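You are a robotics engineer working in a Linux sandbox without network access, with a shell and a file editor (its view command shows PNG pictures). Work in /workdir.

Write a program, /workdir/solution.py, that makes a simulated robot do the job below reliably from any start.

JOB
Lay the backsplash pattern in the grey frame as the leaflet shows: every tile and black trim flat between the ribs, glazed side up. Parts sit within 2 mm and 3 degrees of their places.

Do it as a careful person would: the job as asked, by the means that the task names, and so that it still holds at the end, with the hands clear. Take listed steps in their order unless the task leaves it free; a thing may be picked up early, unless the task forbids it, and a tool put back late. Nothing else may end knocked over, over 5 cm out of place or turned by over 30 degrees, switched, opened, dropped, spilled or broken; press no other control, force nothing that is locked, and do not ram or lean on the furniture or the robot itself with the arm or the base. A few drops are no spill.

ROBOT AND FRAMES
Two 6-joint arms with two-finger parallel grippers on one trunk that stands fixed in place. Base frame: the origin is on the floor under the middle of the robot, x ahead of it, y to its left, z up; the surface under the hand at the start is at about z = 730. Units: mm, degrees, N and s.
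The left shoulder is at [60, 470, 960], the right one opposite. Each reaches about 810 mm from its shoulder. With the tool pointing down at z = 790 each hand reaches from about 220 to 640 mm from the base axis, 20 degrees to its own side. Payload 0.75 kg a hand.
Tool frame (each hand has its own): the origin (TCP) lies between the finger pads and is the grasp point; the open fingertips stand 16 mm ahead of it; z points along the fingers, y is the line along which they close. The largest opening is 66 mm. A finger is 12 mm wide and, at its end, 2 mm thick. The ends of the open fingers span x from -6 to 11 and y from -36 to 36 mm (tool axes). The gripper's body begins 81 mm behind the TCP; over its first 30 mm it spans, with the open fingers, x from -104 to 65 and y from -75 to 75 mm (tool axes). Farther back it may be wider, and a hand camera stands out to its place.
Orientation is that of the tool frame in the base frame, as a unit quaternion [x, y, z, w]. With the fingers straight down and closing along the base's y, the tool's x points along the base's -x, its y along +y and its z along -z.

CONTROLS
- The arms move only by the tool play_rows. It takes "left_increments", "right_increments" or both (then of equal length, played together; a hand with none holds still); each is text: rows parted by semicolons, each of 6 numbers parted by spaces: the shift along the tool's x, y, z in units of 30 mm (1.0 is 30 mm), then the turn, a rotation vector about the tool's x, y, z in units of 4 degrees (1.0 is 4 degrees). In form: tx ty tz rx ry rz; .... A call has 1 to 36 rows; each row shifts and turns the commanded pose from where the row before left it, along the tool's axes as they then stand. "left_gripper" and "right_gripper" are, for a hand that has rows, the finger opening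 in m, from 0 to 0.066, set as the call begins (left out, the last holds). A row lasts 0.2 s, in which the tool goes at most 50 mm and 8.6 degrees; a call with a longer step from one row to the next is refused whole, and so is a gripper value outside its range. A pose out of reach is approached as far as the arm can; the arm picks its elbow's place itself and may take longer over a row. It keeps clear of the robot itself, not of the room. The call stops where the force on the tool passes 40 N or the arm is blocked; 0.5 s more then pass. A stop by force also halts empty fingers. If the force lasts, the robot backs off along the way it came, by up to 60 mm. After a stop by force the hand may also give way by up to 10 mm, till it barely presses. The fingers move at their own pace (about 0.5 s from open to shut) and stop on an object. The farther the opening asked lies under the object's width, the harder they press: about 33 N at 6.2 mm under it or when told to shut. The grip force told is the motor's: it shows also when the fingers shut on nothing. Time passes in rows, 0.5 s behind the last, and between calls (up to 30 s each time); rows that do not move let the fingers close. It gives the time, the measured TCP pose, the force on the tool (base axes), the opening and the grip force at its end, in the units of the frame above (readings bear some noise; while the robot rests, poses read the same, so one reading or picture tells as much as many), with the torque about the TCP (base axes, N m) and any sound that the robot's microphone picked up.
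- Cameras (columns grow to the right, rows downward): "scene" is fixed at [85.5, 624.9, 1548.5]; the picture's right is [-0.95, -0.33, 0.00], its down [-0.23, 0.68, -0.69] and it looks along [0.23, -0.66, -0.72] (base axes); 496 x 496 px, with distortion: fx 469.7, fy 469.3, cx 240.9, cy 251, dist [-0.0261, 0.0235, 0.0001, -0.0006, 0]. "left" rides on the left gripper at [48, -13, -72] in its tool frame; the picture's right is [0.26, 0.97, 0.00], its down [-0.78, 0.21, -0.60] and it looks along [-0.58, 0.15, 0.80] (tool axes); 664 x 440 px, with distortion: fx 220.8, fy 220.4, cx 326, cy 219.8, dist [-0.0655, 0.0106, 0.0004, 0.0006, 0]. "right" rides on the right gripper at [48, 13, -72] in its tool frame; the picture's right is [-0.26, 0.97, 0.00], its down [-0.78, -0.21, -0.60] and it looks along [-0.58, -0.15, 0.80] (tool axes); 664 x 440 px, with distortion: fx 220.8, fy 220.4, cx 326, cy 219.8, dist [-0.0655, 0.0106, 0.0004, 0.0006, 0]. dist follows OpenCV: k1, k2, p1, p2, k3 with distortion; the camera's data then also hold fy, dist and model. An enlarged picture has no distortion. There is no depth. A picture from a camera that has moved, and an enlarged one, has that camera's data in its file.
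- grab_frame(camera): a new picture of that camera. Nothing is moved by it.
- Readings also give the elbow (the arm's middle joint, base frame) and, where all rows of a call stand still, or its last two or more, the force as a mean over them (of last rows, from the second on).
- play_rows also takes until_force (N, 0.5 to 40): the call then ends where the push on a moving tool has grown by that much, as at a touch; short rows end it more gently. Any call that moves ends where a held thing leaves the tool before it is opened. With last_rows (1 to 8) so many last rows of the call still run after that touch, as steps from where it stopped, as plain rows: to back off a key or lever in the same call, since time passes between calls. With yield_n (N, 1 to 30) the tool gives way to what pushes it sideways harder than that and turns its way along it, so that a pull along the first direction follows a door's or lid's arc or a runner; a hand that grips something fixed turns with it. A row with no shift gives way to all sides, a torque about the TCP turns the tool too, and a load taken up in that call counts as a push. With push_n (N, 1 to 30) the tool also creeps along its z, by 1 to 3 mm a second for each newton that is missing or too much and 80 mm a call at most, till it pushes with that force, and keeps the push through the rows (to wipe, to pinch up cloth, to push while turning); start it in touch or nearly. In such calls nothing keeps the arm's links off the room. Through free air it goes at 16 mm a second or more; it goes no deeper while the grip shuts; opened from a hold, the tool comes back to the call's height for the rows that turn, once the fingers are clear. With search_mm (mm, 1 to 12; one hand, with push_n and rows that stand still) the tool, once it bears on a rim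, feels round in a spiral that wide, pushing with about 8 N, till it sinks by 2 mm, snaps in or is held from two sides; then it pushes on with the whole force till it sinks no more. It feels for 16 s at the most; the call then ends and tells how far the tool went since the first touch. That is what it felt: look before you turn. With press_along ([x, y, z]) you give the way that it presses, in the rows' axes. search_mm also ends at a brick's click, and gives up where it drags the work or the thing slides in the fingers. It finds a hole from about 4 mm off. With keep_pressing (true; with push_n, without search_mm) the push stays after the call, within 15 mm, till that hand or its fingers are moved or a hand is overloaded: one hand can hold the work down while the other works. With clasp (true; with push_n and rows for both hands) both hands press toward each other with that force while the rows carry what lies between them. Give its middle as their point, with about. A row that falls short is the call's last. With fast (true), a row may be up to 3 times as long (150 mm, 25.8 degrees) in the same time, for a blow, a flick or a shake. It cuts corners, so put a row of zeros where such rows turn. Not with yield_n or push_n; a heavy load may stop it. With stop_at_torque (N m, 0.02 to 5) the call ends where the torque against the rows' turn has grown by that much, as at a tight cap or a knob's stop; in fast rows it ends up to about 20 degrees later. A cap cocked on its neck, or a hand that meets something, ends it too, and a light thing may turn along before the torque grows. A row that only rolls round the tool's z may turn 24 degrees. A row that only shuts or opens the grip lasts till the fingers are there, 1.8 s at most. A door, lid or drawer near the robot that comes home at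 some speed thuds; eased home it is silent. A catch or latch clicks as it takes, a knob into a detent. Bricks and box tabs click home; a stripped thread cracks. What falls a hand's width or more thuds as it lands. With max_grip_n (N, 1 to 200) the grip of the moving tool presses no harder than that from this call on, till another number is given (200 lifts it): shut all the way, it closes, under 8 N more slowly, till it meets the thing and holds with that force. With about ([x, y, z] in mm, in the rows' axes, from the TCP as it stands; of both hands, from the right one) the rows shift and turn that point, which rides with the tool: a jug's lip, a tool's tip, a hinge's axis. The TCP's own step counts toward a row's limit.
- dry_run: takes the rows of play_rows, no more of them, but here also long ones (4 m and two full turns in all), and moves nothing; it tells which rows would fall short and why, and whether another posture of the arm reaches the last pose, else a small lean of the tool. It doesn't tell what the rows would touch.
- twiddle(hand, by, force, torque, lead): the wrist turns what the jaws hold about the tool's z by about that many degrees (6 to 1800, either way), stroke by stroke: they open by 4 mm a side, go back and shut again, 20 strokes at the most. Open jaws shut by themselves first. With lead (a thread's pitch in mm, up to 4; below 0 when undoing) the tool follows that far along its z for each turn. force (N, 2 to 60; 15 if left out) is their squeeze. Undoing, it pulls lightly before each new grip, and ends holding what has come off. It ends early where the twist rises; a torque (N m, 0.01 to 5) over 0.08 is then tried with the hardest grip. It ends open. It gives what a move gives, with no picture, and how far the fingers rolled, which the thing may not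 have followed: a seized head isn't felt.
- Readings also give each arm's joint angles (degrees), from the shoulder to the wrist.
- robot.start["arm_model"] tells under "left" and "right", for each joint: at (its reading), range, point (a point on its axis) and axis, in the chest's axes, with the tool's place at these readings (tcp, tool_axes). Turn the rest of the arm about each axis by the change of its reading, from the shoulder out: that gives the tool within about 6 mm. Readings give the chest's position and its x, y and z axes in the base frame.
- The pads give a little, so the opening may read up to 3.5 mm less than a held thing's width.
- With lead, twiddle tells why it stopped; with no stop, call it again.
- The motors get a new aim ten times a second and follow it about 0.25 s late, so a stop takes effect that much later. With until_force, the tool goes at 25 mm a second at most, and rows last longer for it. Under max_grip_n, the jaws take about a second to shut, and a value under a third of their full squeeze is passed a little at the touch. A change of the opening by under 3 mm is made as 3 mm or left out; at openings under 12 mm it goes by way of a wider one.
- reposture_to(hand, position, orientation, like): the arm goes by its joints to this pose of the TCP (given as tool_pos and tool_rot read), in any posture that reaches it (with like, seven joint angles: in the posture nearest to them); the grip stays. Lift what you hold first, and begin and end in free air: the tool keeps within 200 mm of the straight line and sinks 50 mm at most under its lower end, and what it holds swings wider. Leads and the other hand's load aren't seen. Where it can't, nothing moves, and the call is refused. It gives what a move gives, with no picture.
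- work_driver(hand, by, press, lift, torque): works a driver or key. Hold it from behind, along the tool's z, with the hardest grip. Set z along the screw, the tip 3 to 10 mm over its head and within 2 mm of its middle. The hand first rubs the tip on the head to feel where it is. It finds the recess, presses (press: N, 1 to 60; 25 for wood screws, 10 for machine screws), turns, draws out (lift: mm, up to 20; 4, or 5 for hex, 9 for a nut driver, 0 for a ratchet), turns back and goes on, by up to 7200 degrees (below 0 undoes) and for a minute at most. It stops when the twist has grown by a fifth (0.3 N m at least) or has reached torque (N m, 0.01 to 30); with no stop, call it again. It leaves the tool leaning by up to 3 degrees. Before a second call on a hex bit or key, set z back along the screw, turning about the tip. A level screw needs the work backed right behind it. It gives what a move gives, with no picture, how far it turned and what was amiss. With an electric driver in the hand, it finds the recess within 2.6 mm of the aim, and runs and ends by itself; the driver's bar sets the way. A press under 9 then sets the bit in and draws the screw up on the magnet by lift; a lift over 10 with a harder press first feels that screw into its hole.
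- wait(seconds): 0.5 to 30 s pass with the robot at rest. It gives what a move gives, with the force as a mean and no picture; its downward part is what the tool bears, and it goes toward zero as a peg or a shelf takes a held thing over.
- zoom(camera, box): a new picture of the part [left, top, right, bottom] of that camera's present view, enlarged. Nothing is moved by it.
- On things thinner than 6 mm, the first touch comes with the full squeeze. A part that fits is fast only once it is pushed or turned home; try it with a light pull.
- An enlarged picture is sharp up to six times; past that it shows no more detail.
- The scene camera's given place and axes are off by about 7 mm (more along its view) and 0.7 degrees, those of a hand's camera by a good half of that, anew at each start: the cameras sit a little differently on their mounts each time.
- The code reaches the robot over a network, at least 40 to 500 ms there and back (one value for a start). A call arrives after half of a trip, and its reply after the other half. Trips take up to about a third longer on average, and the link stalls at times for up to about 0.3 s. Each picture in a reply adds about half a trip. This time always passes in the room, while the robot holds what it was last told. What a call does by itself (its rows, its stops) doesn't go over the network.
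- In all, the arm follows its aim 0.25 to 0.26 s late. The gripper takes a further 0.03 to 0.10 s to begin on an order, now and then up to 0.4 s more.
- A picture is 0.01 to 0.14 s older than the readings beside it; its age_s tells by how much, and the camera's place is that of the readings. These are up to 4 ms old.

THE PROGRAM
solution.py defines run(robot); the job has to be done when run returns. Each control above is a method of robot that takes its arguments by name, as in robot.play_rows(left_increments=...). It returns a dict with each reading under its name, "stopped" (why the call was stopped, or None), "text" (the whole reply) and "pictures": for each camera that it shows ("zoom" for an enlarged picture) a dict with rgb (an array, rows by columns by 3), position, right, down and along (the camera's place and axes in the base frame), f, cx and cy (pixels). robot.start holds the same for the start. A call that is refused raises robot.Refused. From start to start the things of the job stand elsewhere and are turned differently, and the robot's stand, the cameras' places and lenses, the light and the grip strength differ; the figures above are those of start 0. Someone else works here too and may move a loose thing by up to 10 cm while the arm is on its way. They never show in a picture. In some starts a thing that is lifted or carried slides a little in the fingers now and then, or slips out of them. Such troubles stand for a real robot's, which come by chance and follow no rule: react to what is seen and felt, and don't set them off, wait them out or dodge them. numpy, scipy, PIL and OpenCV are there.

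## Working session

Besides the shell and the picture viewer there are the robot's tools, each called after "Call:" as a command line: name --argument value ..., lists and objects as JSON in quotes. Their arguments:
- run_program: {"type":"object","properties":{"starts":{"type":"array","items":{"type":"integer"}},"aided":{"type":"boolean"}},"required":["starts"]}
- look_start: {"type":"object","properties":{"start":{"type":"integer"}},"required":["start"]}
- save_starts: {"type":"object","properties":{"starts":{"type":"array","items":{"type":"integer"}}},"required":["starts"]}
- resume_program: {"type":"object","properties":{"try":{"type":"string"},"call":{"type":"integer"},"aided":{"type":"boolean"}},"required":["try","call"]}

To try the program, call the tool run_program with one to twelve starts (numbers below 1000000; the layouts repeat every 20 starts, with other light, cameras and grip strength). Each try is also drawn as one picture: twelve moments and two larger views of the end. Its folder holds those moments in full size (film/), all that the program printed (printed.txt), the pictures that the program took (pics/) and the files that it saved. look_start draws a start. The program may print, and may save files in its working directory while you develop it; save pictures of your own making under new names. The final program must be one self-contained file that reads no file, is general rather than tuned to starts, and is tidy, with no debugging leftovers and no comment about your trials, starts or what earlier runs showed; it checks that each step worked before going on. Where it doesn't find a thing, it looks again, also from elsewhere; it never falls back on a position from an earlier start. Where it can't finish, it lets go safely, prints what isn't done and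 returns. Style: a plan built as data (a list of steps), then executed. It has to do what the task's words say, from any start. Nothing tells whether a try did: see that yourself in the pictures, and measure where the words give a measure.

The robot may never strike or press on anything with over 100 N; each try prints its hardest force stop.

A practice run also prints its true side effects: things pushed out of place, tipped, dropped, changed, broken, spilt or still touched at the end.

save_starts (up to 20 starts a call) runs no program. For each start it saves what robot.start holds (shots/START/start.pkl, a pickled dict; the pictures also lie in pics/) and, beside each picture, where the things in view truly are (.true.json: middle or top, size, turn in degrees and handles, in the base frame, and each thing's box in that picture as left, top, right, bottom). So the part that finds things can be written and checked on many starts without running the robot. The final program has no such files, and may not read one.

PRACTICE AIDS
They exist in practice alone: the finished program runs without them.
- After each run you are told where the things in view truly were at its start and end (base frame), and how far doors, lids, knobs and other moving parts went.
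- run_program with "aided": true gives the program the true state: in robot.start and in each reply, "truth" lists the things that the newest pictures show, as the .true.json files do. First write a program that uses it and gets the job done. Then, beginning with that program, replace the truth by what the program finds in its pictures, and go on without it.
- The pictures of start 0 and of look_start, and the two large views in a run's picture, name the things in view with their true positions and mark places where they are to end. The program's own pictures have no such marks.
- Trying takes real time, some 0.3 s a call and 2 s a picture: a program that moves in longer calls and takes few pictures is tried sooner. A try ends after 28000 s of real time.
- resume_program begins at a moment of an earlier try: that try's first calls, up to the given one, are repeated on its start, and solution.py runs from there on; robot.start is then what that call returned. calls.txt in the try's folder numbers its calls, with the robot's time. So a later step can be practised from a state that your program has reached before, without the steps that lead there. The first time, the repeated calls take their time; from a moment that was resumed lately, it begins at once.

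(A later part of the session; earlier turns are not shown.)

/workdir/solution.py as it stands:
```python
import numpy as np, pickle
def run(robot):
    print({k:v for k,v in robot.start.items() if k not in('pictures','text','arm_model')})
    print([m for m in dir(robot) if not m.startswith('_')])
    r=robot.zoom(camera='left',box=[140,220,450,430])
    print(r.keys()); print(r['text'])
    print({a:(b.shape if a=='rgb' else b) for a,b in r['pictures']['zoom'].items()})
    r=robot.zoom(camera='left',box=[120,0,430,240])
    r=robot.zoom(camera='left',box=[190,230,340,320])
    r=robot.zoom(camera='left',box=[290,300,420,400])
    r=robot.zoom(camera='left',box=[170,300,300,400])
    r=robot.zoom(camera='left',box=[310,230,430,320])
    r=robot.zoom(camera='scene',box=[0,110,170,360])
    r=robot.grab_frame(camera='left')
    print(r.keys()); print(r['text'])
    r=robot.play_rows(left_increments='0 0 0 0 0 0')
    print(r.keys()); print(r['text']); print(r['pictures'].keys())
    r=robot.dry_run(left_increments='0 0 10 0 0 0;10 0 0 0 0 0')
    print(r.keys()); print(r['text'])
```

Call:
run_program --starts '[0]' --aided true

```text
start 0: the program ran to its end; ended at 2 s after 10 calls; force stops 0; side effects: none; picture: runs/002_start0/film.png
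truly, at the start (base frame, mm): setting frame middle [405.0, -60.0, 750.0], turned -90.0 degrees; long tile middle [355.0, 179.0, 748.0], turned 3.0 degrees; long tile middle [355.0, 345.0, 748.0], turned -2.0 degrees; long tile middle [473.0, 262.0, 748.0], turned 0.0 degrees; long tile middle [237.0, 179.0, 748.0], turned 2.0 degrees; square tile middle [396.0, -371.0, 748.0], turned -119.0 degrees; long tile middle [355.0, 262.0, 748.0], turned 3.0 degrees; long tile middle [473.0, 179.0, 748.0], turned -2.0 degrees; long tile middle [237.0, 262.0, 748.0], turned 0.0 degrees; long tile middle [473.0, 345.0, 748.0], turned 2.0 degrees; square tile middle [315.0, -465.0, 748.0], turned -93.0 degrees; square tile middle [235.0, -385.0, 748.0], turned -87.0 degrees; square tile middle [395.0, -465.0, 748.0], turned -92.0 degrees; square tile middle [485.0, -373.0, 748.0], turned 118.0 degrees; square tile middle [235.0, -465.0, 748.0], turned -88.0 degrees; square tile middle [475.0, -465.0, 748.0], turned -93.0 degrees
truly, at the end (base frame, mm): setting frame middle [405.0, -60.0, 750.0], turned -90.0 degrees; long tile middle [355.0, 179.0, 748.0], turned 3.0 degrees; long tile middle [355.0, 345.0, 748.0], turned -2.0 degrees; long tile middle [473.0, 262.0, 748.0], turned 0.0 degrees; long tile middle [237.0, 179.0, 748.0], turned 2.0 degrees; square tile middle [396.0, -371.0, 748.0], turned -119.0 degrees; long tile middle [355.0, 262.0, 748.0], turned 3.0 degrees; long tile middle [473.0, 179.0, 748.0], turned -2.0 degrees; long tile middle [237.0, 262.0, 748.0], turned 0.0 degrees; long tile middle [473.0, 345.0, 748.0], turned 2.0 degrees; square tile middle [315.0, -465.0, 748.0], turned -93.0 degrees; square tile middle [235.0, -385.0, 748.0], turned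 -87.0 degrees; square tile middle [395.0, -465.0, 748.0], turned -92.0 degrees; square tile middle [485.0, -373.0, 748.0], turned 118.0 degrees; square tile middle [235.0, -465.0, 748.0], turned -88.0 degrees; square tile middle [475.0, -465.0, 748.0], turned -93.0 degrees
54.0]}, {'name': 'square tile', 'centre': [485.0, -373.0, 748.0], 'size': [45.0, 45.0, 12.0], 'yaw': 118.0, 'tilt': 0, 'foot_top_z': [742.0, 754.0]}, {'name': 'square tile', 'centre': [235.0, -465.0, 748.0], 'size': [45.0, 45.0, 12.0], 'yaw': -88.0, 'tilt': 0, 'foot_top_z': [742.0, 754.0]}, {'name': 'square tile', 'centre': [475.0, -465.0, 748.0], 'size': [45.0, 45.0, 12.0], 'yaw': -93.0, 'tilt': 0, 'foot_top_z': [742.0, 754.0]}]}
['Refused', 'start']
dict_keys(['stopped', 'text', '1.91 times; it has an f, cx and cy of its own', 'truth', 'pictures'])
1.91 times; it has an f, cx and cy of its own
{'position': array([ 302.8,    9.3, 1058.8]), 'right': array([-0.2504,  0.968 ,  0.0167]), 'down': array([0.7824, 0.1922, 0.5923]), 'along': array([ 0.5701,  0.1614, -0.8056]), 'f': 422.1, 'cx': 399.8, 'cy': -0.4, 'age_s': 0.045, 'rgb': (441, 664, 3)}
dict_keys(['stopped', 'text', 'taken', 'truth', 'pictures'])
taken
dict_keys(['stopped', 'text', 'time_s', 'left_tool_pos', 'left_tool_rot', 'left_ft_force', 'left_mean force', 'left_wrist_torque', 'left_opening', 'left_finger_force', 'left_joint angles', 'left_elbow', 'right_tool_pos', 'right_tool_rot', 'right_ft_force', 'right_mean force', 'right_wrist_torque', 'right_opening', 'right_finger_force', 'right_joint angles', 'right_elbow', "left joints allow a turn about the tool's z of", 'chest position', 'chest axes', 'truth', 'pictures'])
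time_s: 2.2
left_tool_pos: [351.4, 23.4, 985.1]
left_tool_rot: [0.003, 1.0, 0.008, -0.004]
left_ft_force: [5.1, -6.4, 2.7]
left_mean force: [4.6, -6.33, 2.77]
left_wrist_torque: [0.1, 0.13, -0.04]
left_opening: 66.0
left_finger_force: 0.1
left_joint angles: [56.9, 40.1, 0.0, 43.5, 0.0, 97.4, 56.6]
left_elbow: [189.9, 269.9, 1151.0]
right_tool_pos: [426.2, -330.8, 1032.0]
right_tool_rot: [-0.002, 1.0, -0.002, -0.006]
right_ft_force: [-0.8, -0.2, -0.8]
right_mean force: [-1.06, -0.36, -0.95]
right_wrist_torque: [0.07, -0.12, 0.02]
right_opening: 66.0
right_finger_force: 0.0
right_joint angles: [20.8, 6.9, 0.0, 86.8, 0.1, 87.1, 20.5]
right_elbow: [148.9, -435.9, 1250.9]
left joints allow a turn about the tool's z of: [230.0, -110.0]
chest position: [-0.0, 0.0, 960.0]
chest axes: [[1.0, 0.0, 0.0], [0.0, 1.0, 0.0], [0.0, 0.0, 1.0]]
dict_keys([])
dict_keys(['stopped', 'text', 'left hand would fall short', 'truth', 'pictures'])
left hand would fall short: row 2 (row 2: the arm would meet the robot's body; short by 191.0 mm and 0.0 degrees; no clear posture reaches the last pose from here)
```

Call:
look_start --start 7

```text
time_s: 0.0
left_tool_pos: [417.1, 228.4, 1007.1]
left_tool_rot: [0.002, 1.0, 0.005, -0.007]
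left_ft_force: [0.3, 0.9, -0.2]
left_wrist_torque: [-0.02, 0.01, -0.01]
left_opening: 66.0
left_finger_force: 0.1
left_joint angles: [34.1, 15.1, 0.0, 80.1, 0.0, 85.8, 33.9]
left_elbow: [172.0, 394.3, 1233.8]
right_tool_pos: [325.3, -136.3, 1027.7]
right_tool_rot: [-0.002, 1.0, -0.005, -0.005]
right_ft_force: [1.0, 0.6, 0.2]
right_wrist_torque: [-0.02, 0.03, -0.02]
right_opening: 66.0
right_finger_force: 0.0
right_joint angles: [51.5, 13.8, 0.0, 78.1, 0.1, 89.0, 51.3]
right_elbow: [141.0, -369.0, 1237.1]
chest position: [0.0, 0.2, 960.1]
chest axes: [[1.0, 0.0, 0.0], [0.0, 1.0, 0.0], [0.0, 0.0, 1.0]]
pictures: runs/003_start7/pics/000_scene.png, runs/003_start7/pics/000_right.png, runs/003_start7/pics/000_left.png
```

```bash
cd /workdir; ls -R runs/002_start0; cat runs/002_start0/calls.txt; head -c 1500 runs/002_start0/printed.txt
```

```text
runs/002_start0:
calls.txt
film
film.png
pics
printed.txt
solution.py

runs/002_start0/film:
00_0s.png
01_0s.png
02_0s.png
03_0s.png
04_0s.png
05_0s.png
06_2s.png
07_2s.png
08_2s.png
09_2s.png
10_2s.png
11_2s.png

runs/002_start0/pics:
000_left.json
000_left.png
000_right.json
000_right.png
000_scene.json
000_scene.png
001_zoom.json
001_zoom.png
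002_zoom.json
002_zoom.png
003_zoom.json
003_zoom.png
004_zoom.json
004_zoom.png
005_zoom.json
005_zoom.png
006_zoom.json
006_zoom.png
007_zoom.json
007_zoom.png
008_left.json
008_left.png
1 0.1 s zoom
2 0.3 s zoom
3 0.4 s zoom
4 0.6 s zoom
5 0.8 s zoom
6 0.9 s zoom
7 1.1 s zoom
8 1.3 s grab_frame
9 2.2 s play_rows
10 2.3 s dry_run
{'stopped': None, 'time_s': 0.0, 'left_tool_pos': [351.2, 23.4, 985.9], 'left_tool_rot': [0.003, 1.0, 0.008, -0.005], 'left_ft_force': [-1.0, 0.9, 0.7], 'left_wrist_torque': [-0.06, 0.0, -0.02], 'left_opening': 66.0, 'left_finger_force': 0.1, 'left_joint angles': [56.9, 40.1, 0.0, 43.2, 0.0, 97.7, 56.6], 'left_elbow': [189.9, 269.9, 1151.0], 'right_tool_pos': [426.1, -330.8, 1031.9], 'right_tool_rot': [-0.002, 1.0, -0.002, -0.006], 'right_ft_force': [-0.8, -0.4, 0.4], 'right_wrist_torque': [0.02, 0.04, 0.0], 'right_opening': 66.0, 'right_finger_force': 0.0, 'right_joint angles': [20.8, 6.9, 0.0, 86.8, 0.1, 87.1, 20.5], 'right_elbow': [148.9, -435.9, 1250.9], 'chest position': [-0.0, 0.0, 960.0], 'chest axes': [[1.0, 0.0, 0.0], [0.0, 1.0, 0.0], [0.0, 0.0, 1.0]], 'truth': [{'name': 'setting frame', 'centre': [405.0, -60.0, 750.0], 'size': [338.0, 242.0, 17.0], 'yaw': -90.0, 'tilt': 0, 'foot_top_z': [742.0, 759.0]}, {'name': 'long tile', 'centre': [355.0, 179.0, 748.0], 'size': [93.0, 45.0, 12.0], 'yaw': 3.0, 'tilt': 0, 'foot_top_z': [742.0, 754.0]}, {'name': 'long tile', 'centre': [355.0, 345.0, 748.0], 'size': [93.0, 45.0, 12.0], 'yaw': -2.0, 'tilt': 0, 'foot_top_z': [742.0, 754.0]}, {'name': 'long tile', 'centre': [473.0, 262.0, 748.0], 'size': [93.0, 45.0, 12.0], 'yaw': 0.0, 'tilt': 0, 'foot_top_z': [742.0, 754.0]}, {'name': 'long tile', 'centre': [237.0, 179.0, 748.0], 'size': [93.0, 45.0, 12.0], 'yaw': 2.0, 'tilt': 0, 'foot_top_z': [742.0,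 754.0]}, {'name': 'square tile', 
```

View /workdir/runs/002_start0/film.png

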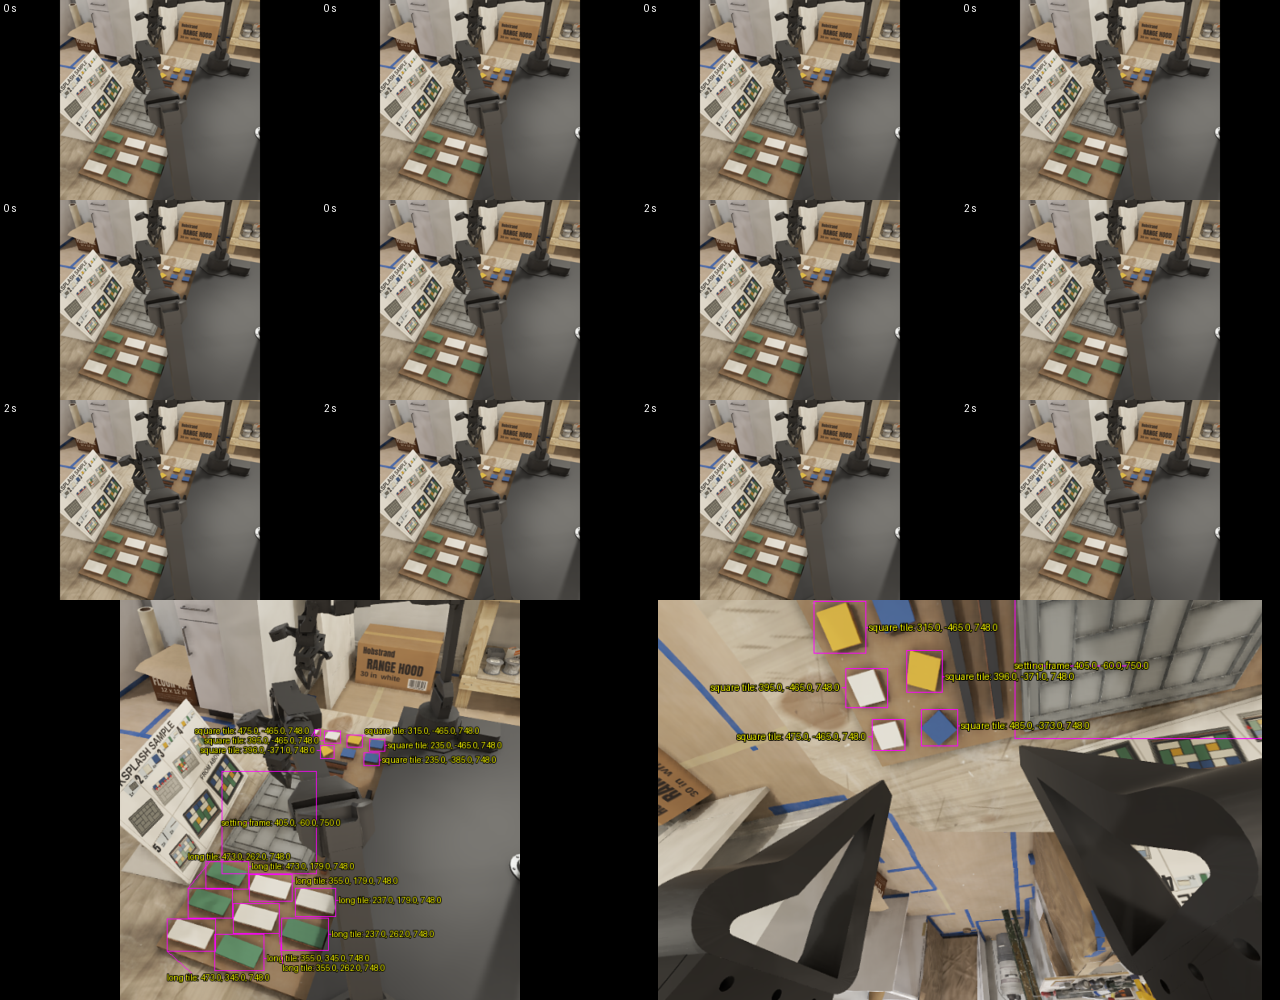

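View /workdir/runs/003_start7/pics/000_scene.png

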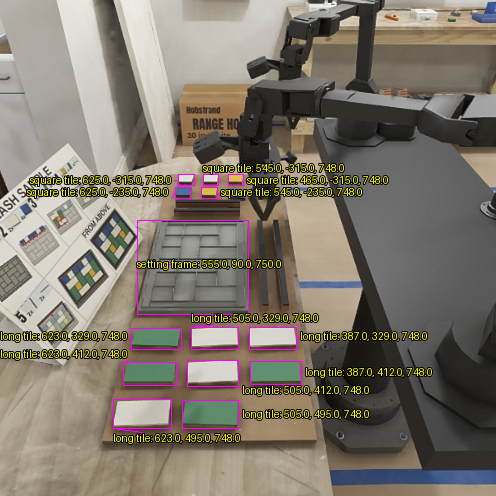

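```bash
cd /workdir; python3 -c "
import cv2,numpy as np
a=[cv2.rotate(cv2.imread(f'runs/002_start0/pics/00{i}_zoom.png'),cv2.ROTATE_180) for i in range(1,7)]
print([x.shape for x in a])
cv2.imwrite('v/a.png',np.vstack([np.hstack([a[0],a[1]]),np.hstack([a[2],a[3]]),np.hstack([a[4],a[5]])]))
"
```

```text
[(441, 664, 3), (441, 664, 3), (441, 664, 3), (441, 664, 3), (441, 664, 3), (441, 664, 3)]
```

View /workdir/v/a.png

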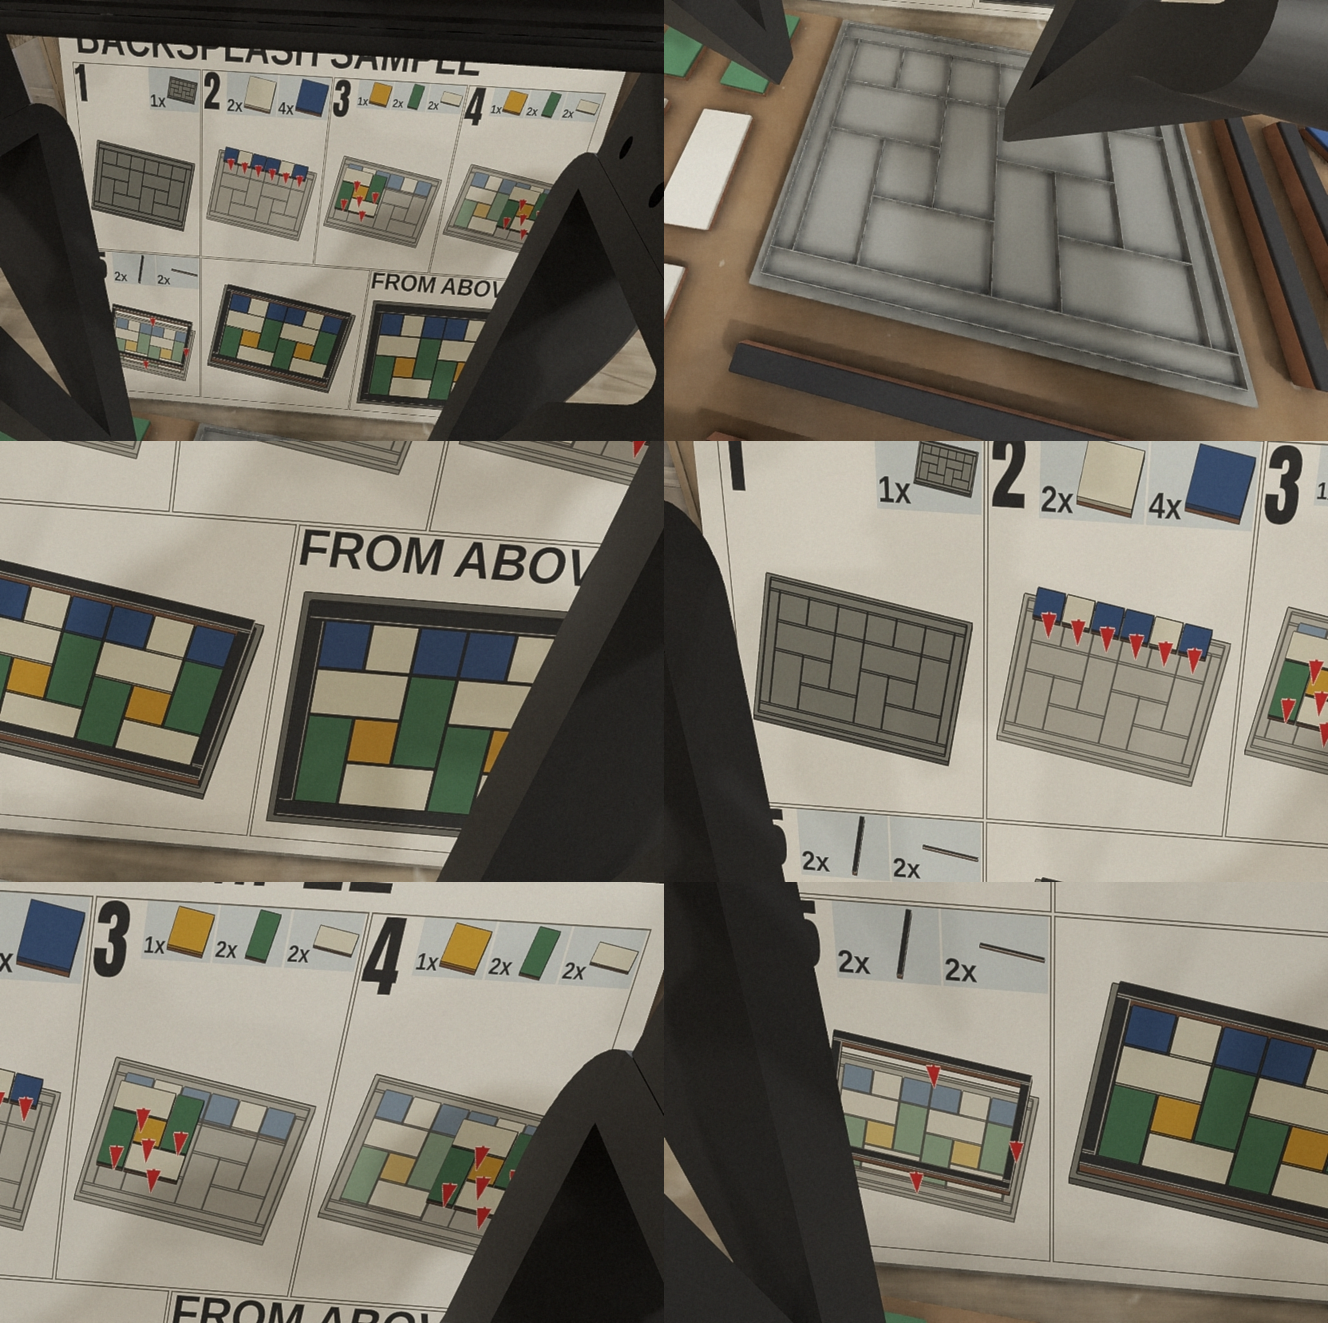

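```bash
cd /workdir; python3 -c "
import pickle,numpy as np,json,glob
for i in range(20):
    s=pickle.load(open(f'shots/{i}/start.pkl','rb'))
    m=s['arm_model']
    th={}
    for f in glob.glob(f'shots/{i}/pics/*.true.json'):
        for t in json.load(open(f))['things']:
            th[(t['name'],tuple(t['centre']))]=t
    fr=[t for t in th.values() if 'frame' in t['name']][0]
    p=s['pictures']
    print(i,m['left']['point'][1],m['right']['point'][1],fr['centre'],fr['yaw'],[ (p[c]['f'],p[c]['cx'],p[c]['cy'],p[c]['rgb'].shape[:2]) for c in ('left','right','scene')],p['left']['dist'])
"
python3 -c "
import pickle,numpy as np,cv2
ims=[]
for i in range(20):
    s=pickle.load(open(f'shots/{i}/start.pkl','rb'))
    ims.append(cv2.rotate(s['pictures']['left']['rgb'],cv2.ROTATE_180))
for k in range(0,20,10):
    a=[cv2.resize(x,(498,330),interpolation=cv2.INTER_AREA) for x in ims[k:k+10]]
    a+=[a[0]*0]*2
    cv2.imwrite(f'v/lefts{k}.png',np.vstack([np.hstack(a[j:j+3]) for j in range(0,12,3)])[...,::-1])
"
```

```text
0 [60.0, 470.0, 0.0] [60.0, -470.0, 0.0] [405.0, -60.0, 750.0] -90.0 [(220.8, 326.0, 219.8, (440, 664)), (220.8, 326.0, 219.8, (440, 664)), (469.7, 240.9, 251.0, (496, 496))] [-0.0655  0.0106  0.0004  0.0006  0.    ]
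1 [60.0, 470.0, 0.0] [60.0, -470.0, 0.0] [505.0, -10.0, 750.0] -90.0 [(220.8, 326.0, 219.8, (440, 664)), (220.8, 326.0, 219.8, (440, 664)), (632.3, 240.9, 251.0, (496, 496))] [-0.0655  0.0106  0.0004  0.0006  0.    ]
2 [60.0, 470.0, 0.0] [60.0, -470.0, 0.0] [455.0, 90.0, 750.0] -90.0 [(220.8, 326.0, 219.8, (440, 664)), (220.8, 326.0, 219.8, (440, 664)), (657.5, 240.9, 251.0, (496, 496))] [-0.0655  0.0106  0.0004  0.0006  0.    ]
3 [60.0, 470.0, 0.0] [60.0, -470.0, 0.0] [405.0, 40.0, 750.0] -90.0 [(220.8, 326.0, 219.8, (440, 664)), (220.8, 326.0, 219.8, (440, 664)), (657.5, 240.9, 251.0, (496, 496))] [-0.0655  0.0106  0.0004  0.0006  0.    ]
4 [60.0, 470.0, 0.0] [60.0, -470.0, 0.0] [555.0, 90.0, 750.0] -90.0 [(220.8, 326.0, 219.8, (440, 664)), (220.8, 326.0, 219.8, (440, 664)), (640.4, 240.9, 251.0, (496, 496))] [-0.0655  0.0106  0.0004  0.0006  0.    ]
5 [60.0, 470.0, 0.0] [60.0, -470.0, 0.0] [455.0, 40.0, 750.0] -90.0 [(220.8, 326.0, 219.8, (440, 664)), (220.8, 326.0, 219.8, (440, 664)), (554.6, 240.9, 251.0, (496, 496))] [-0.0655  0.0106  0.0004  0.0006  0.    ]
6 [60.0, 470.0, 0.0] [60.0, -470.0, 0.0] [405.0, -60.0, 750.0] -90.0 [(220.8, 326.0, 219.8, (440, 664)), (220.8, 326.0, 219.8, (440, 664)), (588.6, 240.9, 251.0, (496, 496))] [-0.0655  0.0106  0.0004  0.0006  0.    ]
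7 [60.0, 470.0, 0.0] [60.0, -470.0, 0.0] [555.0, 90.0, 750.0] -90.0 [(220.8, 326.0, 219.8, (440, 664)), (220.8, 326.0, 219.8, (440, 664)), (419.8, 240.9, 251.0, (496, 496))] [-0.0655  0.0106  0.0004  0.0006  0.    ]
8 [60.0, 470.0, 0.0] [60.0, -470.0, 0.0] [405.0, 40.0, 750.0] -90.0 [(220.8, 326.0, 219.8, (440, 664)), (220.8, 326.0, 219.8, (440, 664)), (654.3, 240.9, 251.0, (496, 496))] [-0.0655  0.0106  0.0004  0.0006  0.    ]
9 [60.0, 470.0, 0.0] [60.0, -470.0, 0.0] [505.0, 40.0, 750.0] -90.0 [(220.8, 326.0, 219.8, (440, 664)), (220.8, 326.0, 219.8, (440, 664)), (437.2, 240.9, 251.0, (496, 496))] [-0.0655  0.0106  0.0004  0.0006  0.    ]
10 [60.0, 470.0, 0.0] [60.0, -470.0, 0.0] [412.0, 82.0, 750.0] -85.0 [(220.8, 326.0, 219.8, (440, 664)), (220.8, 326.0, 219.8, (440, 664)), (500.1, 240.9, 251.0, (496, 496))] [-0.0655  0.0106  0.0004  0.0006  0.    ]
11 [60.0, 470.0, 0.0] [60.0, -470.0, 0.0] [455.0, 90.0, 750.0] -90.0 [(220.8, 326.0, 219.8, (440, 664)), (220.8, 326.0, 219.8, (440, 664)), (540.6, 240.9, 251.0, (496, 496))] [-0.0655  0.0106  0.0004  0.0006  0.    ]
12 [60.0, 470.0, 0.0] [60.0, -470.0, 0.0] [455.0, -10.0, 750.0] -90.0 [(220.8, 326.0, 219.8, (440, 664)), (220.8, 326.0, 219.8, (440, 664)), (465.0, 240.9, 251.0, (496, 496))] [-0.0655  0.0106  0.0004  0.0006  0.    ]
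13 [60.0, 470.0, 0.0] [60.0, -470.0, 0.0] [555.0, 40.0, 750.0] -90.0 [(220.8, 326.0, 219.8, (440, 664)), (220.8, 326.0, 219.8, (440, 664)), (441.7, 240.9, 251.0, (496, 496))] [-0.0655  0.0106  0.0004  0.0006  0.    ]
14 [60.0, 470.0, 0.0] [60.0, -470.0, 0.0] [505.0, 40.0, 750.0] -90.0 [(220.8, 326.0, 219.8, (440, 664)), (220.8, 326.0, 219.8, (440, 664)), (503.8, 240.9, 251.0, (496, 496))] [-0.0655  0.0106  0.0004  0.0006  0.    ]
15 [60.0, 470.0, 0.0] [60.0, -470.0, 0.0] [405.0, 40.0, 750.0] -90.0 [(220.8, 326.0, 219.8, (440, 664)), (220.8, 326.0, 219.8, (440, 664)), (657.5, 240.9, 251.0, (496, 496))] [-0.0655  0.0106  0.0004  0.0006  0.    ]
16 [60.0, 470.0, 0.0] [60.0, -470.0, 0.0] [455.0, 40.0, 750.0] -90.0 [(220.8, 326.0, 219.8, (440, 664)), (220.8, 326.0, 219.8, (440, 664)), (476.8, 240.9, 251.0, (496, 496))] [-0.0655  0.0106  0.0004  0.0006  0.    ]
17 [60.0, 470.0, 0.0] [60.0, -470.0, 0.0] [555.0, 40.0, 750.0] -90.0 [(220.8, 326.0, 219.8, (440, 664)), (220.8, 326.0, 219.8, (440, 664)), (494.6, 240.9, 251.0, (496, 496))] [-0.0655  0.0106  0.0004  0.0006  0.    ]
18 [60.0, 470.0, 0.0] [60.0, -470.0, 0.0] [505.0, -10.0, 750.0] -90.0 [(220.8, 326.0, 219.8, (440, 664)), (220.8, 326.0, 219.8, (440, 664)), (657.5, 240.9, 251.0, (496, 496))] [-0.0655  0.0106  0.0004  0.0006  0.    ]
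19 [60.0, 470.0, 0.0] [60.0, -470.0, 0.0] [505.0, -10.0, 750.0] -90.0 [(220.8, 326.0, 219.8, (440, 664)), (220.8, 326.0, 219.8, (440, 664)), (657.5, 240.9, 251.0, (496, 496))] [-0.0655  0.0106  0.0004  0.0006  0.    ]
```

View /workdir/v/lefts0.png

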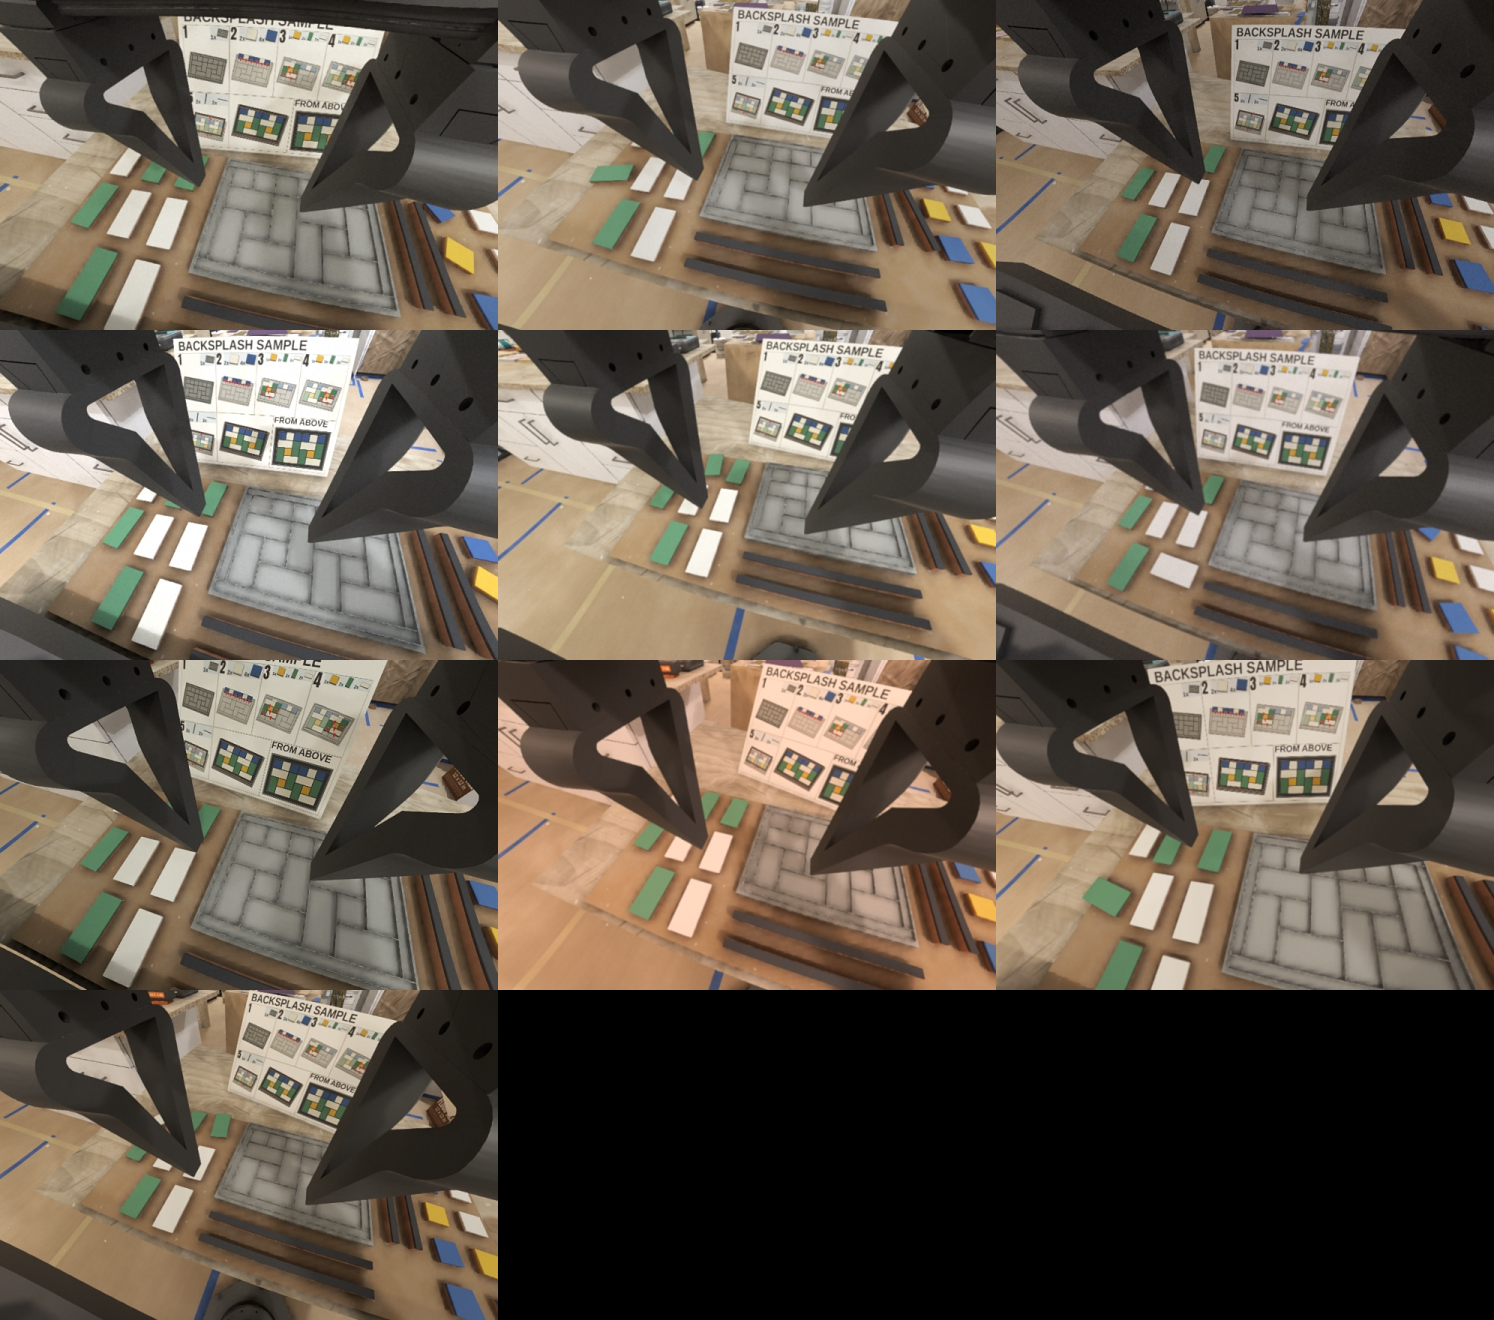

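View /workdir/v/lefts10.png

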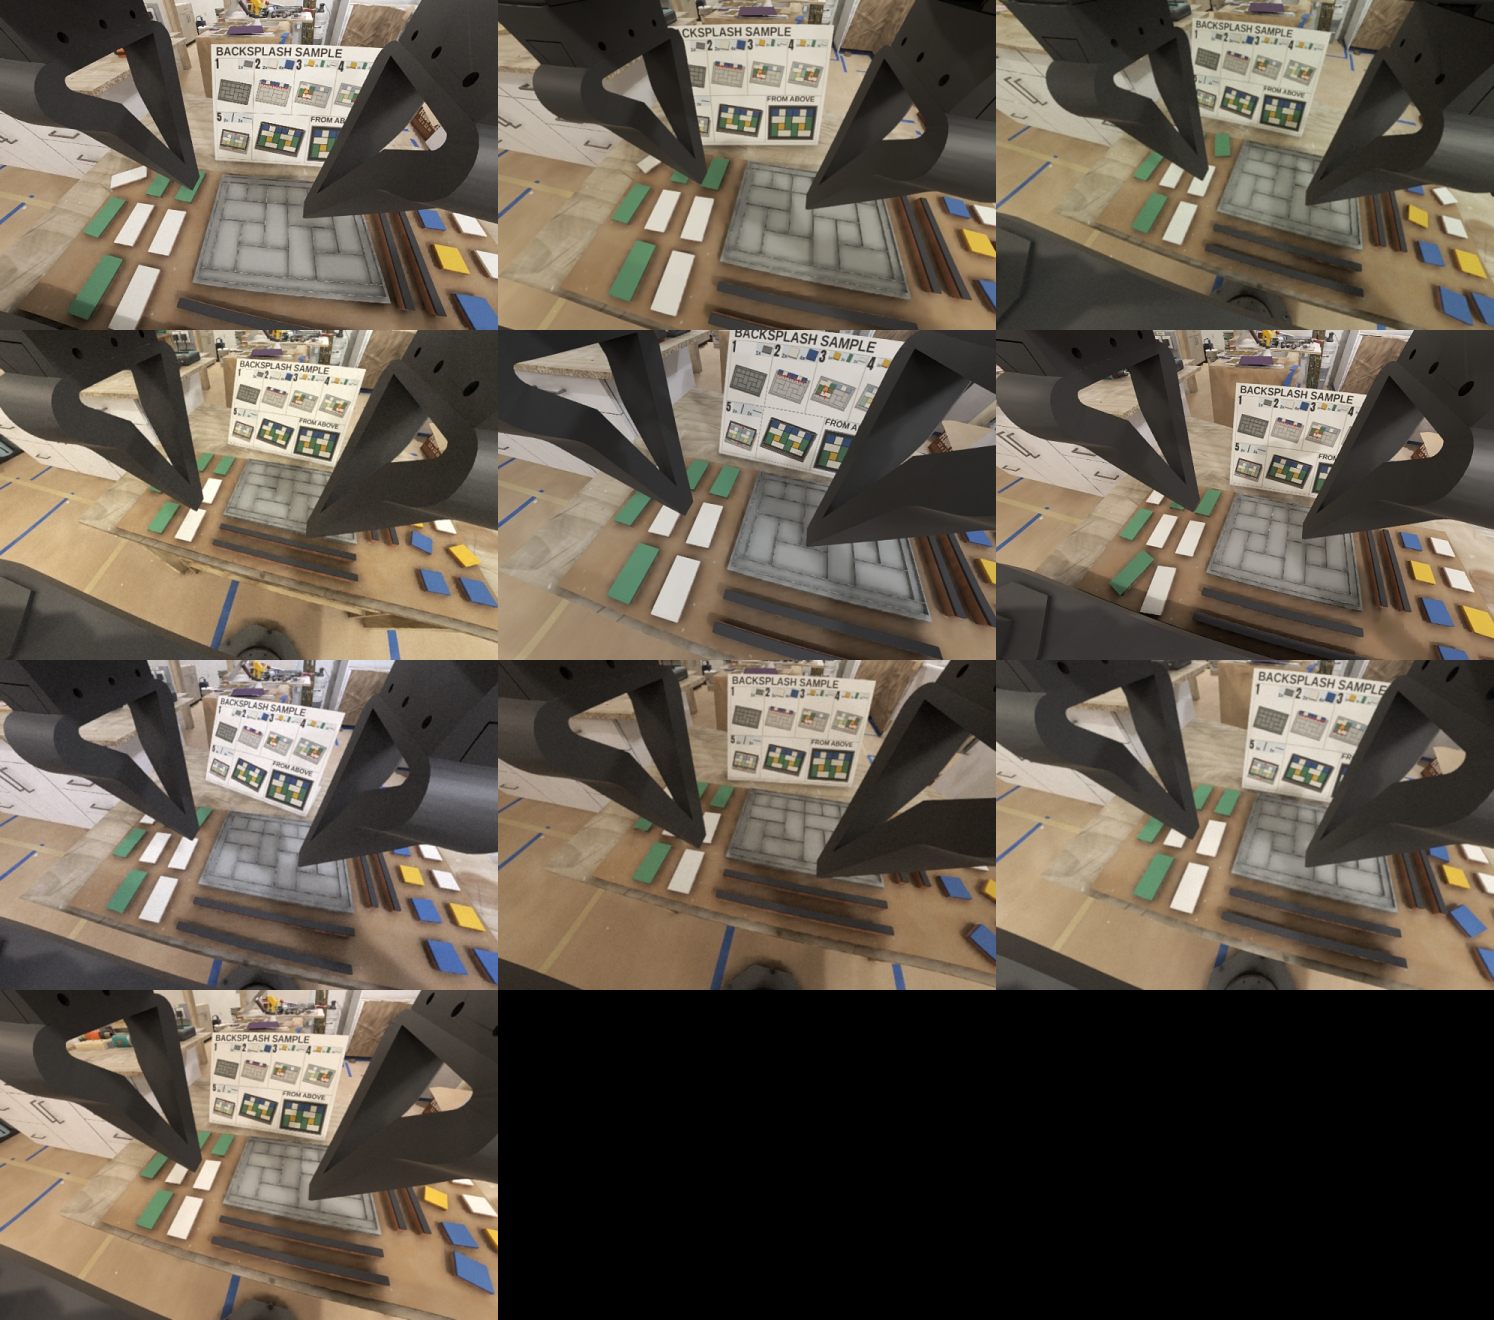

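```bash
mkdir -p /workdir/dev; cd /workdir/dev; cat > base0.py <<'EOF'
import numpy as np, pickle, time
from scipy.spatial.transform import Rotation as Rot
np.set_printoptions(precision=2,suppress=True,linewidth=200)
LOG=[]
def call(robot,name,**kw):
    t=time.time()
    r=getattr(robot,name)(**kw)
    LOG.append((name,kw,r,time.time()-t))
    return r
def dump():
    pickle.dump(LOG,open('log.pkl','wb'))
def pose(r,h):
    T=np.eye(4);T[:3,:3]=Rot.from_quat(r[h+'_tool_rot']).as_matrix();T[:3,3]=r[h+'_tool_pos'];return T
def mk(p,yaw=0,pitch=0,roll=0):
    T=np.eye(4)
    T[:3,:3]=Rot.from_euler('z',yaw,degrees=True).as_matrix()@np.diag([-1.,1,-1])@Rot.from_euler('yx',[pitch,roll],degrees=True).as_matrix()
    T[:3,3]=p;return T
def rows(A,B,step=25,turn=6,n=None):
    d=B[:3,3]-A[:3,3]; w=Rot.from_matrix(A[:3,:3].T@B[:3,:3]).as_rotvec()
    n=n or max(1,int(np.ceil(max(np.linalg.norm(d)/step,np.degrees(np.linalg.norm(w))/turn))))
    R=A[:3,:3];out=[]
    for i in range(n):
        out.append(np.r_[R.T@d/n/30,np.degrees(w)/n/4]);R=R@Rot.from_rotvec(w/n).as_matrix()
    return out
def txt(rs): return ';'.join(' '.join('%.5f'%v for v in r) for r in rs)
def err(A,B):
    return np.r_[A[:3,3]-B[:3,3],np.degrees(Rot.from_matrix(A[:3,:3]@B[:3,:3].T).as_rotvec())]
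EOF
cat > e1.py <<'EOF'
def run(robot):
    LOG.append(('start',{},robot.start,0))
    h='left'
    cmd=pose(robot.start,h)
    def go(T,**kw):
        nonlocal cmd
        r=call(robot,'play_rows',left_increments=txt(rows(cmd,T)),**kw)
        cmd=T
        print('cmd',T[:3,3],'err',err(pose(r,h),T),'F',r['left_ft_force'],r['left_joint angles'],r['stopped'],r['time_s'],'%.2f'%LOG[-1][3],r['left_opening'])
        return r
    for i in range(4): go(cmd)
    go(mk([380,60,860]))
    for i in range(3): go(cmd)
    call(robot,'grab_frame',camera='left')
    for ax in range(3):
        for s in (1,-1,-1,1):
            for i in range(4):
                T=cmd.copy();T[ax,3]+=s*1.0;go(T)
    go(mk([380,40,810]))
    call(robot,'grab_frame',camera='left')
    call(robot,'zoom',camera='left',box=[200,60,460,230])
    call(robot,'zoom',camera='left',box=[270,100,380,173])
    go(mk([340,100,800]),left_gripper=0.045)
    call(robot,'grab_frame',camera='left')
    call(robot,'zoom',camera='left',box=[200,60,460,230])
    go(mk([290,100,800]),left_gripper=0.0)
    call(robot,'grab_frame',camera='left')
    call(robot,'zoom',camera='left',box=[200,60,460,230])
    call(robot,'zoom',camera='scene',box=[100,250,260,410])
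    dump()
EOF
cat base0.py e1.py > ../solution.py
```

```text
(no output)
```

Call:
run_program --starts '[0]' --aided true

```text
start 0: the program ran to its end; ended at 52 s after 68 calls; force stops 0; side effects: none; picture: runs/004_start0/film.png
truly, at the start (base frame, mm): setting frame middle [405.0, -60.0, 750.0], turned -90.0 degrees; long tile middle [355.0, 179.0, 748.0], turned 3.0 degrees; long tile middle [355.0, 345.0, 748.0], turned -2.0 degrees; long tile middle [473.0, 262.0, 748.0], turned 0.0 degrees; long tile middle [237.0, 179.0, 748.0], turned 2.0 degrees; square tile middle [396.0, -371.0, 748.0], turned -119.0 degrees; long tile middle [355.0, 262.0, 748.0], turned 3.0 degrees; long tile middle [473.0, 179.0, 748.0], turned -2.0 degrees; long tile middle [237.0, 262.0, 748.0], turned 0.0 degrees; long tile middle [473.0, 345.0, 748.0], turned 2.0 degrees; square tile middle [315.0, -465.0, 748.0], turned -93.0 degrees; square tile middle [235.0, -385.0, 748.0], turned -87.0 degrees; square tile middle [395.0, -465.0, 748.0], turned -92.0 degrees; square tile middle [485.0, -373.0, 748.0], turned 118.0 degrees; square tile middle [235.0, -465.0, 748.0], turned -88.0 degrees; square tile middle [475.0, -465.0, 748.0], turned -93.0 degrees
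truly, at the end (base frame, mm): setting frame middle [405.0, -60.0, 750.0], turned -90.0 degrees; long tile middle [355.0, 179.0, 748.0], turned 3.0 degrees; long tile middle [355.0, 345.0, 748.0], turned -2.0 degrees; long tile middle [473.0, 262.0, 748.0], turned 0.0 degrees; long tile middle [237.0, 179.0, 748.0], turned 2.0 degrees; square tile middle [396.0, -371.0, 748.0], turned -119.0 degrees; long tile middle [355.0, 262.0, 748.0], turned 3.0 degrees; long tile middle [473.0, 179.0, 748.0], turned -2.0 degrees; long tile middle [237.0, 262.0, 748.0], turned 0.0 degrees; long tile middle [473.0, 345.0, 748.0], turned 2.0 degrees; square tile middle [315.0, -465.0, 748.0], turned -93.0 degrees; square tile middle [235.0, -385.0, 748.0], turned -87.0 degrees; square tile middle [395.0, -465.0, 748.0], turned -92.0 degrees; square tile middle [485.0, -373.0, 748.0], turned 118.0 degrees; square tile middle [235.0, -465.0, 748.0], turned -88.0 degrees; square tile middle [475.0, -465.0, 748.0], turned -93.0 degrees
.2] [52.0, 39.2, 0.0, 69.1, 0.3, 71.6, 51.7] None 35.7 0.50 66.0
cmd [380.  60. 863.] err [-0.1  -0.4  -1.9  -0.11  0.23 -0.11] F [1.1, -1.5, -1.7] [52.0, 39.2, 0.0, 69.1, 0.3, 71.7, 51.7] None 36.6 0.51 66.0
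cmd [380.  60. 864.] err [-0.1  -0.1  -2.8  -0.11  0.23 -0.11] F [1.2, -1.5, -1.5] [52.0, 39.2, 0.0, 69.1, 0.3, 71.8, 51.7] None 37.4 0.51 66.0
cmd [380.  60. 863.] err [-0.1  -0.1  -1.7  -0.11  0.23 -0.11] F [0.7, -1.9, -1.5] [52.0, 39.2, 0.0, 69.1, 0.3, 71.8, 51.7] None 38.2 0.49 66.0
cmd [380.  60. 862.] err [-0.1  -0.1  -0.7  -0.11  0.23 -0.11] F [3.7, -4.1, 0.2] [52.0, 39.2, 0.0, 69.2, 0.3, 71.8, 51.7] None 39.0 0.75 66.0
cmd [380.  60. 861.] err [-0.2  -0.1   0.3  -0.11  0.23 -0.11] F [2.5, -3.6, -0.2] [52.0, 39.1, 0.0, 69.2, 0.3, 71.8, 51.7] None 39.8 0.59 66.0
cmd [380.  60. 860.] err [ 0.1  -0.4   1.3  -0.23  0.23 -0.11] F [3.5, -4.0, 0.6] [52.0, 39.1, 0.0, 69.2, 0.3, 71.7, 51.7] None 40.7 0.58 66.0
cmd [380.  60. 859.] err [ 0.2  -0.6   2.2  -0.23  0.11 -0.11] F [1.5, -2.0, 0.4] [52.0, 39.1, 0.0, 69.2, 0.3, 71.6, 51.7] None 41.5 0.55 66.0
cmd [380.  60. 858.] err [ 0.4  -0.8   3.1  -0.34  0.   -0.11] F [0.7, -1.1, 1.8] [52.0, 39.1, 0.0, 69.2, 0.3, 71.5, 51.7] None 42.3 0.56 66.0
cmd [380.  60. 857.] err [ 0.6  -1.3   3.4  -0.34 -0.11 -0.11] F [3.1, -3.5, 1.2] [52.0, 39.1, 0.0, 69.3, 0.3, 71.2, 51.7] None 43.1 0.58 66.0
cmd [380.  60. 856.] err [ 0.8  -1.5   4.   -0.46 -0.11 -0.11] F [2.0, -2.3, 1.3] [52.0, 39.1, 0.0, 69.4, 0.3, 71.0, 51.7] None 43.9 0.61 66.0
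cmd [380.  60. 857.] err [ 0.4  -1.1   2.6  -0.46 -0.11 -0.11] F [2.8, -4.0, 1.1] [52.0, 39.1, 0.0, 69.5, 0.3, 71.0, 51.7] None 44.7 0.85 66.0
cmd [380.  60. 858.] err [ 0.4  -1.    1.5  -0.46 -0.11 -0.11] F [0.5, 0.6, 0.7] [52.0, 39.1, 0.0, 69.5, 0.3, 71.0, 51.7] None 45.5 0.62 66.0
cmd [380.  60. 859.] err [ 0.4  -1.    0.5  -0.34 -0.11 -0.11] F [0.0, 0.2, -0.2] [52.0, 39.1, 0.0, 69.5, 0.3, 71.0, 51.7] None 46.4 0.62 66.0
cmd [380.  60. 860.] err [ 0.1  -0.7  -0.5  -0.34  0.   -0.11] F [0.1, 0.9, -0.6] [52.0, 39.1, 0.0, 69.5, 0.3, 71.1, 51.7] None 47.2 0.61 66.0
cmd [380.  40. 810.] err [ 0.    1.    2.3  -0.23  0.11 -0.11] F [-5.6, 7.7, 2.2] [53.2, 46.0, 0.0, 66.2, 0.3, 67.7, 52.9] None 48.4 0.94 66.0
cmd [340. 100. 800.] err [-2.   -2.   -7.3   0.57  0.57  0.  ] F [5.1, -7.6, -3.8] [53.2, 35.9, 0.0, 89.9, 0.2, 55.1, 53.0] None 50.1 0.82 45.1
cmd [290. 100. 800.] err [ 0.4   0.4  -5.7   0.69  0.46 -0.23] F [5.0, -7.3, -3.2] [58.0, 31.4, 0.0, 98.1, 0.2, 51.3, 57.6] None 51.5 0.72 0.0
```

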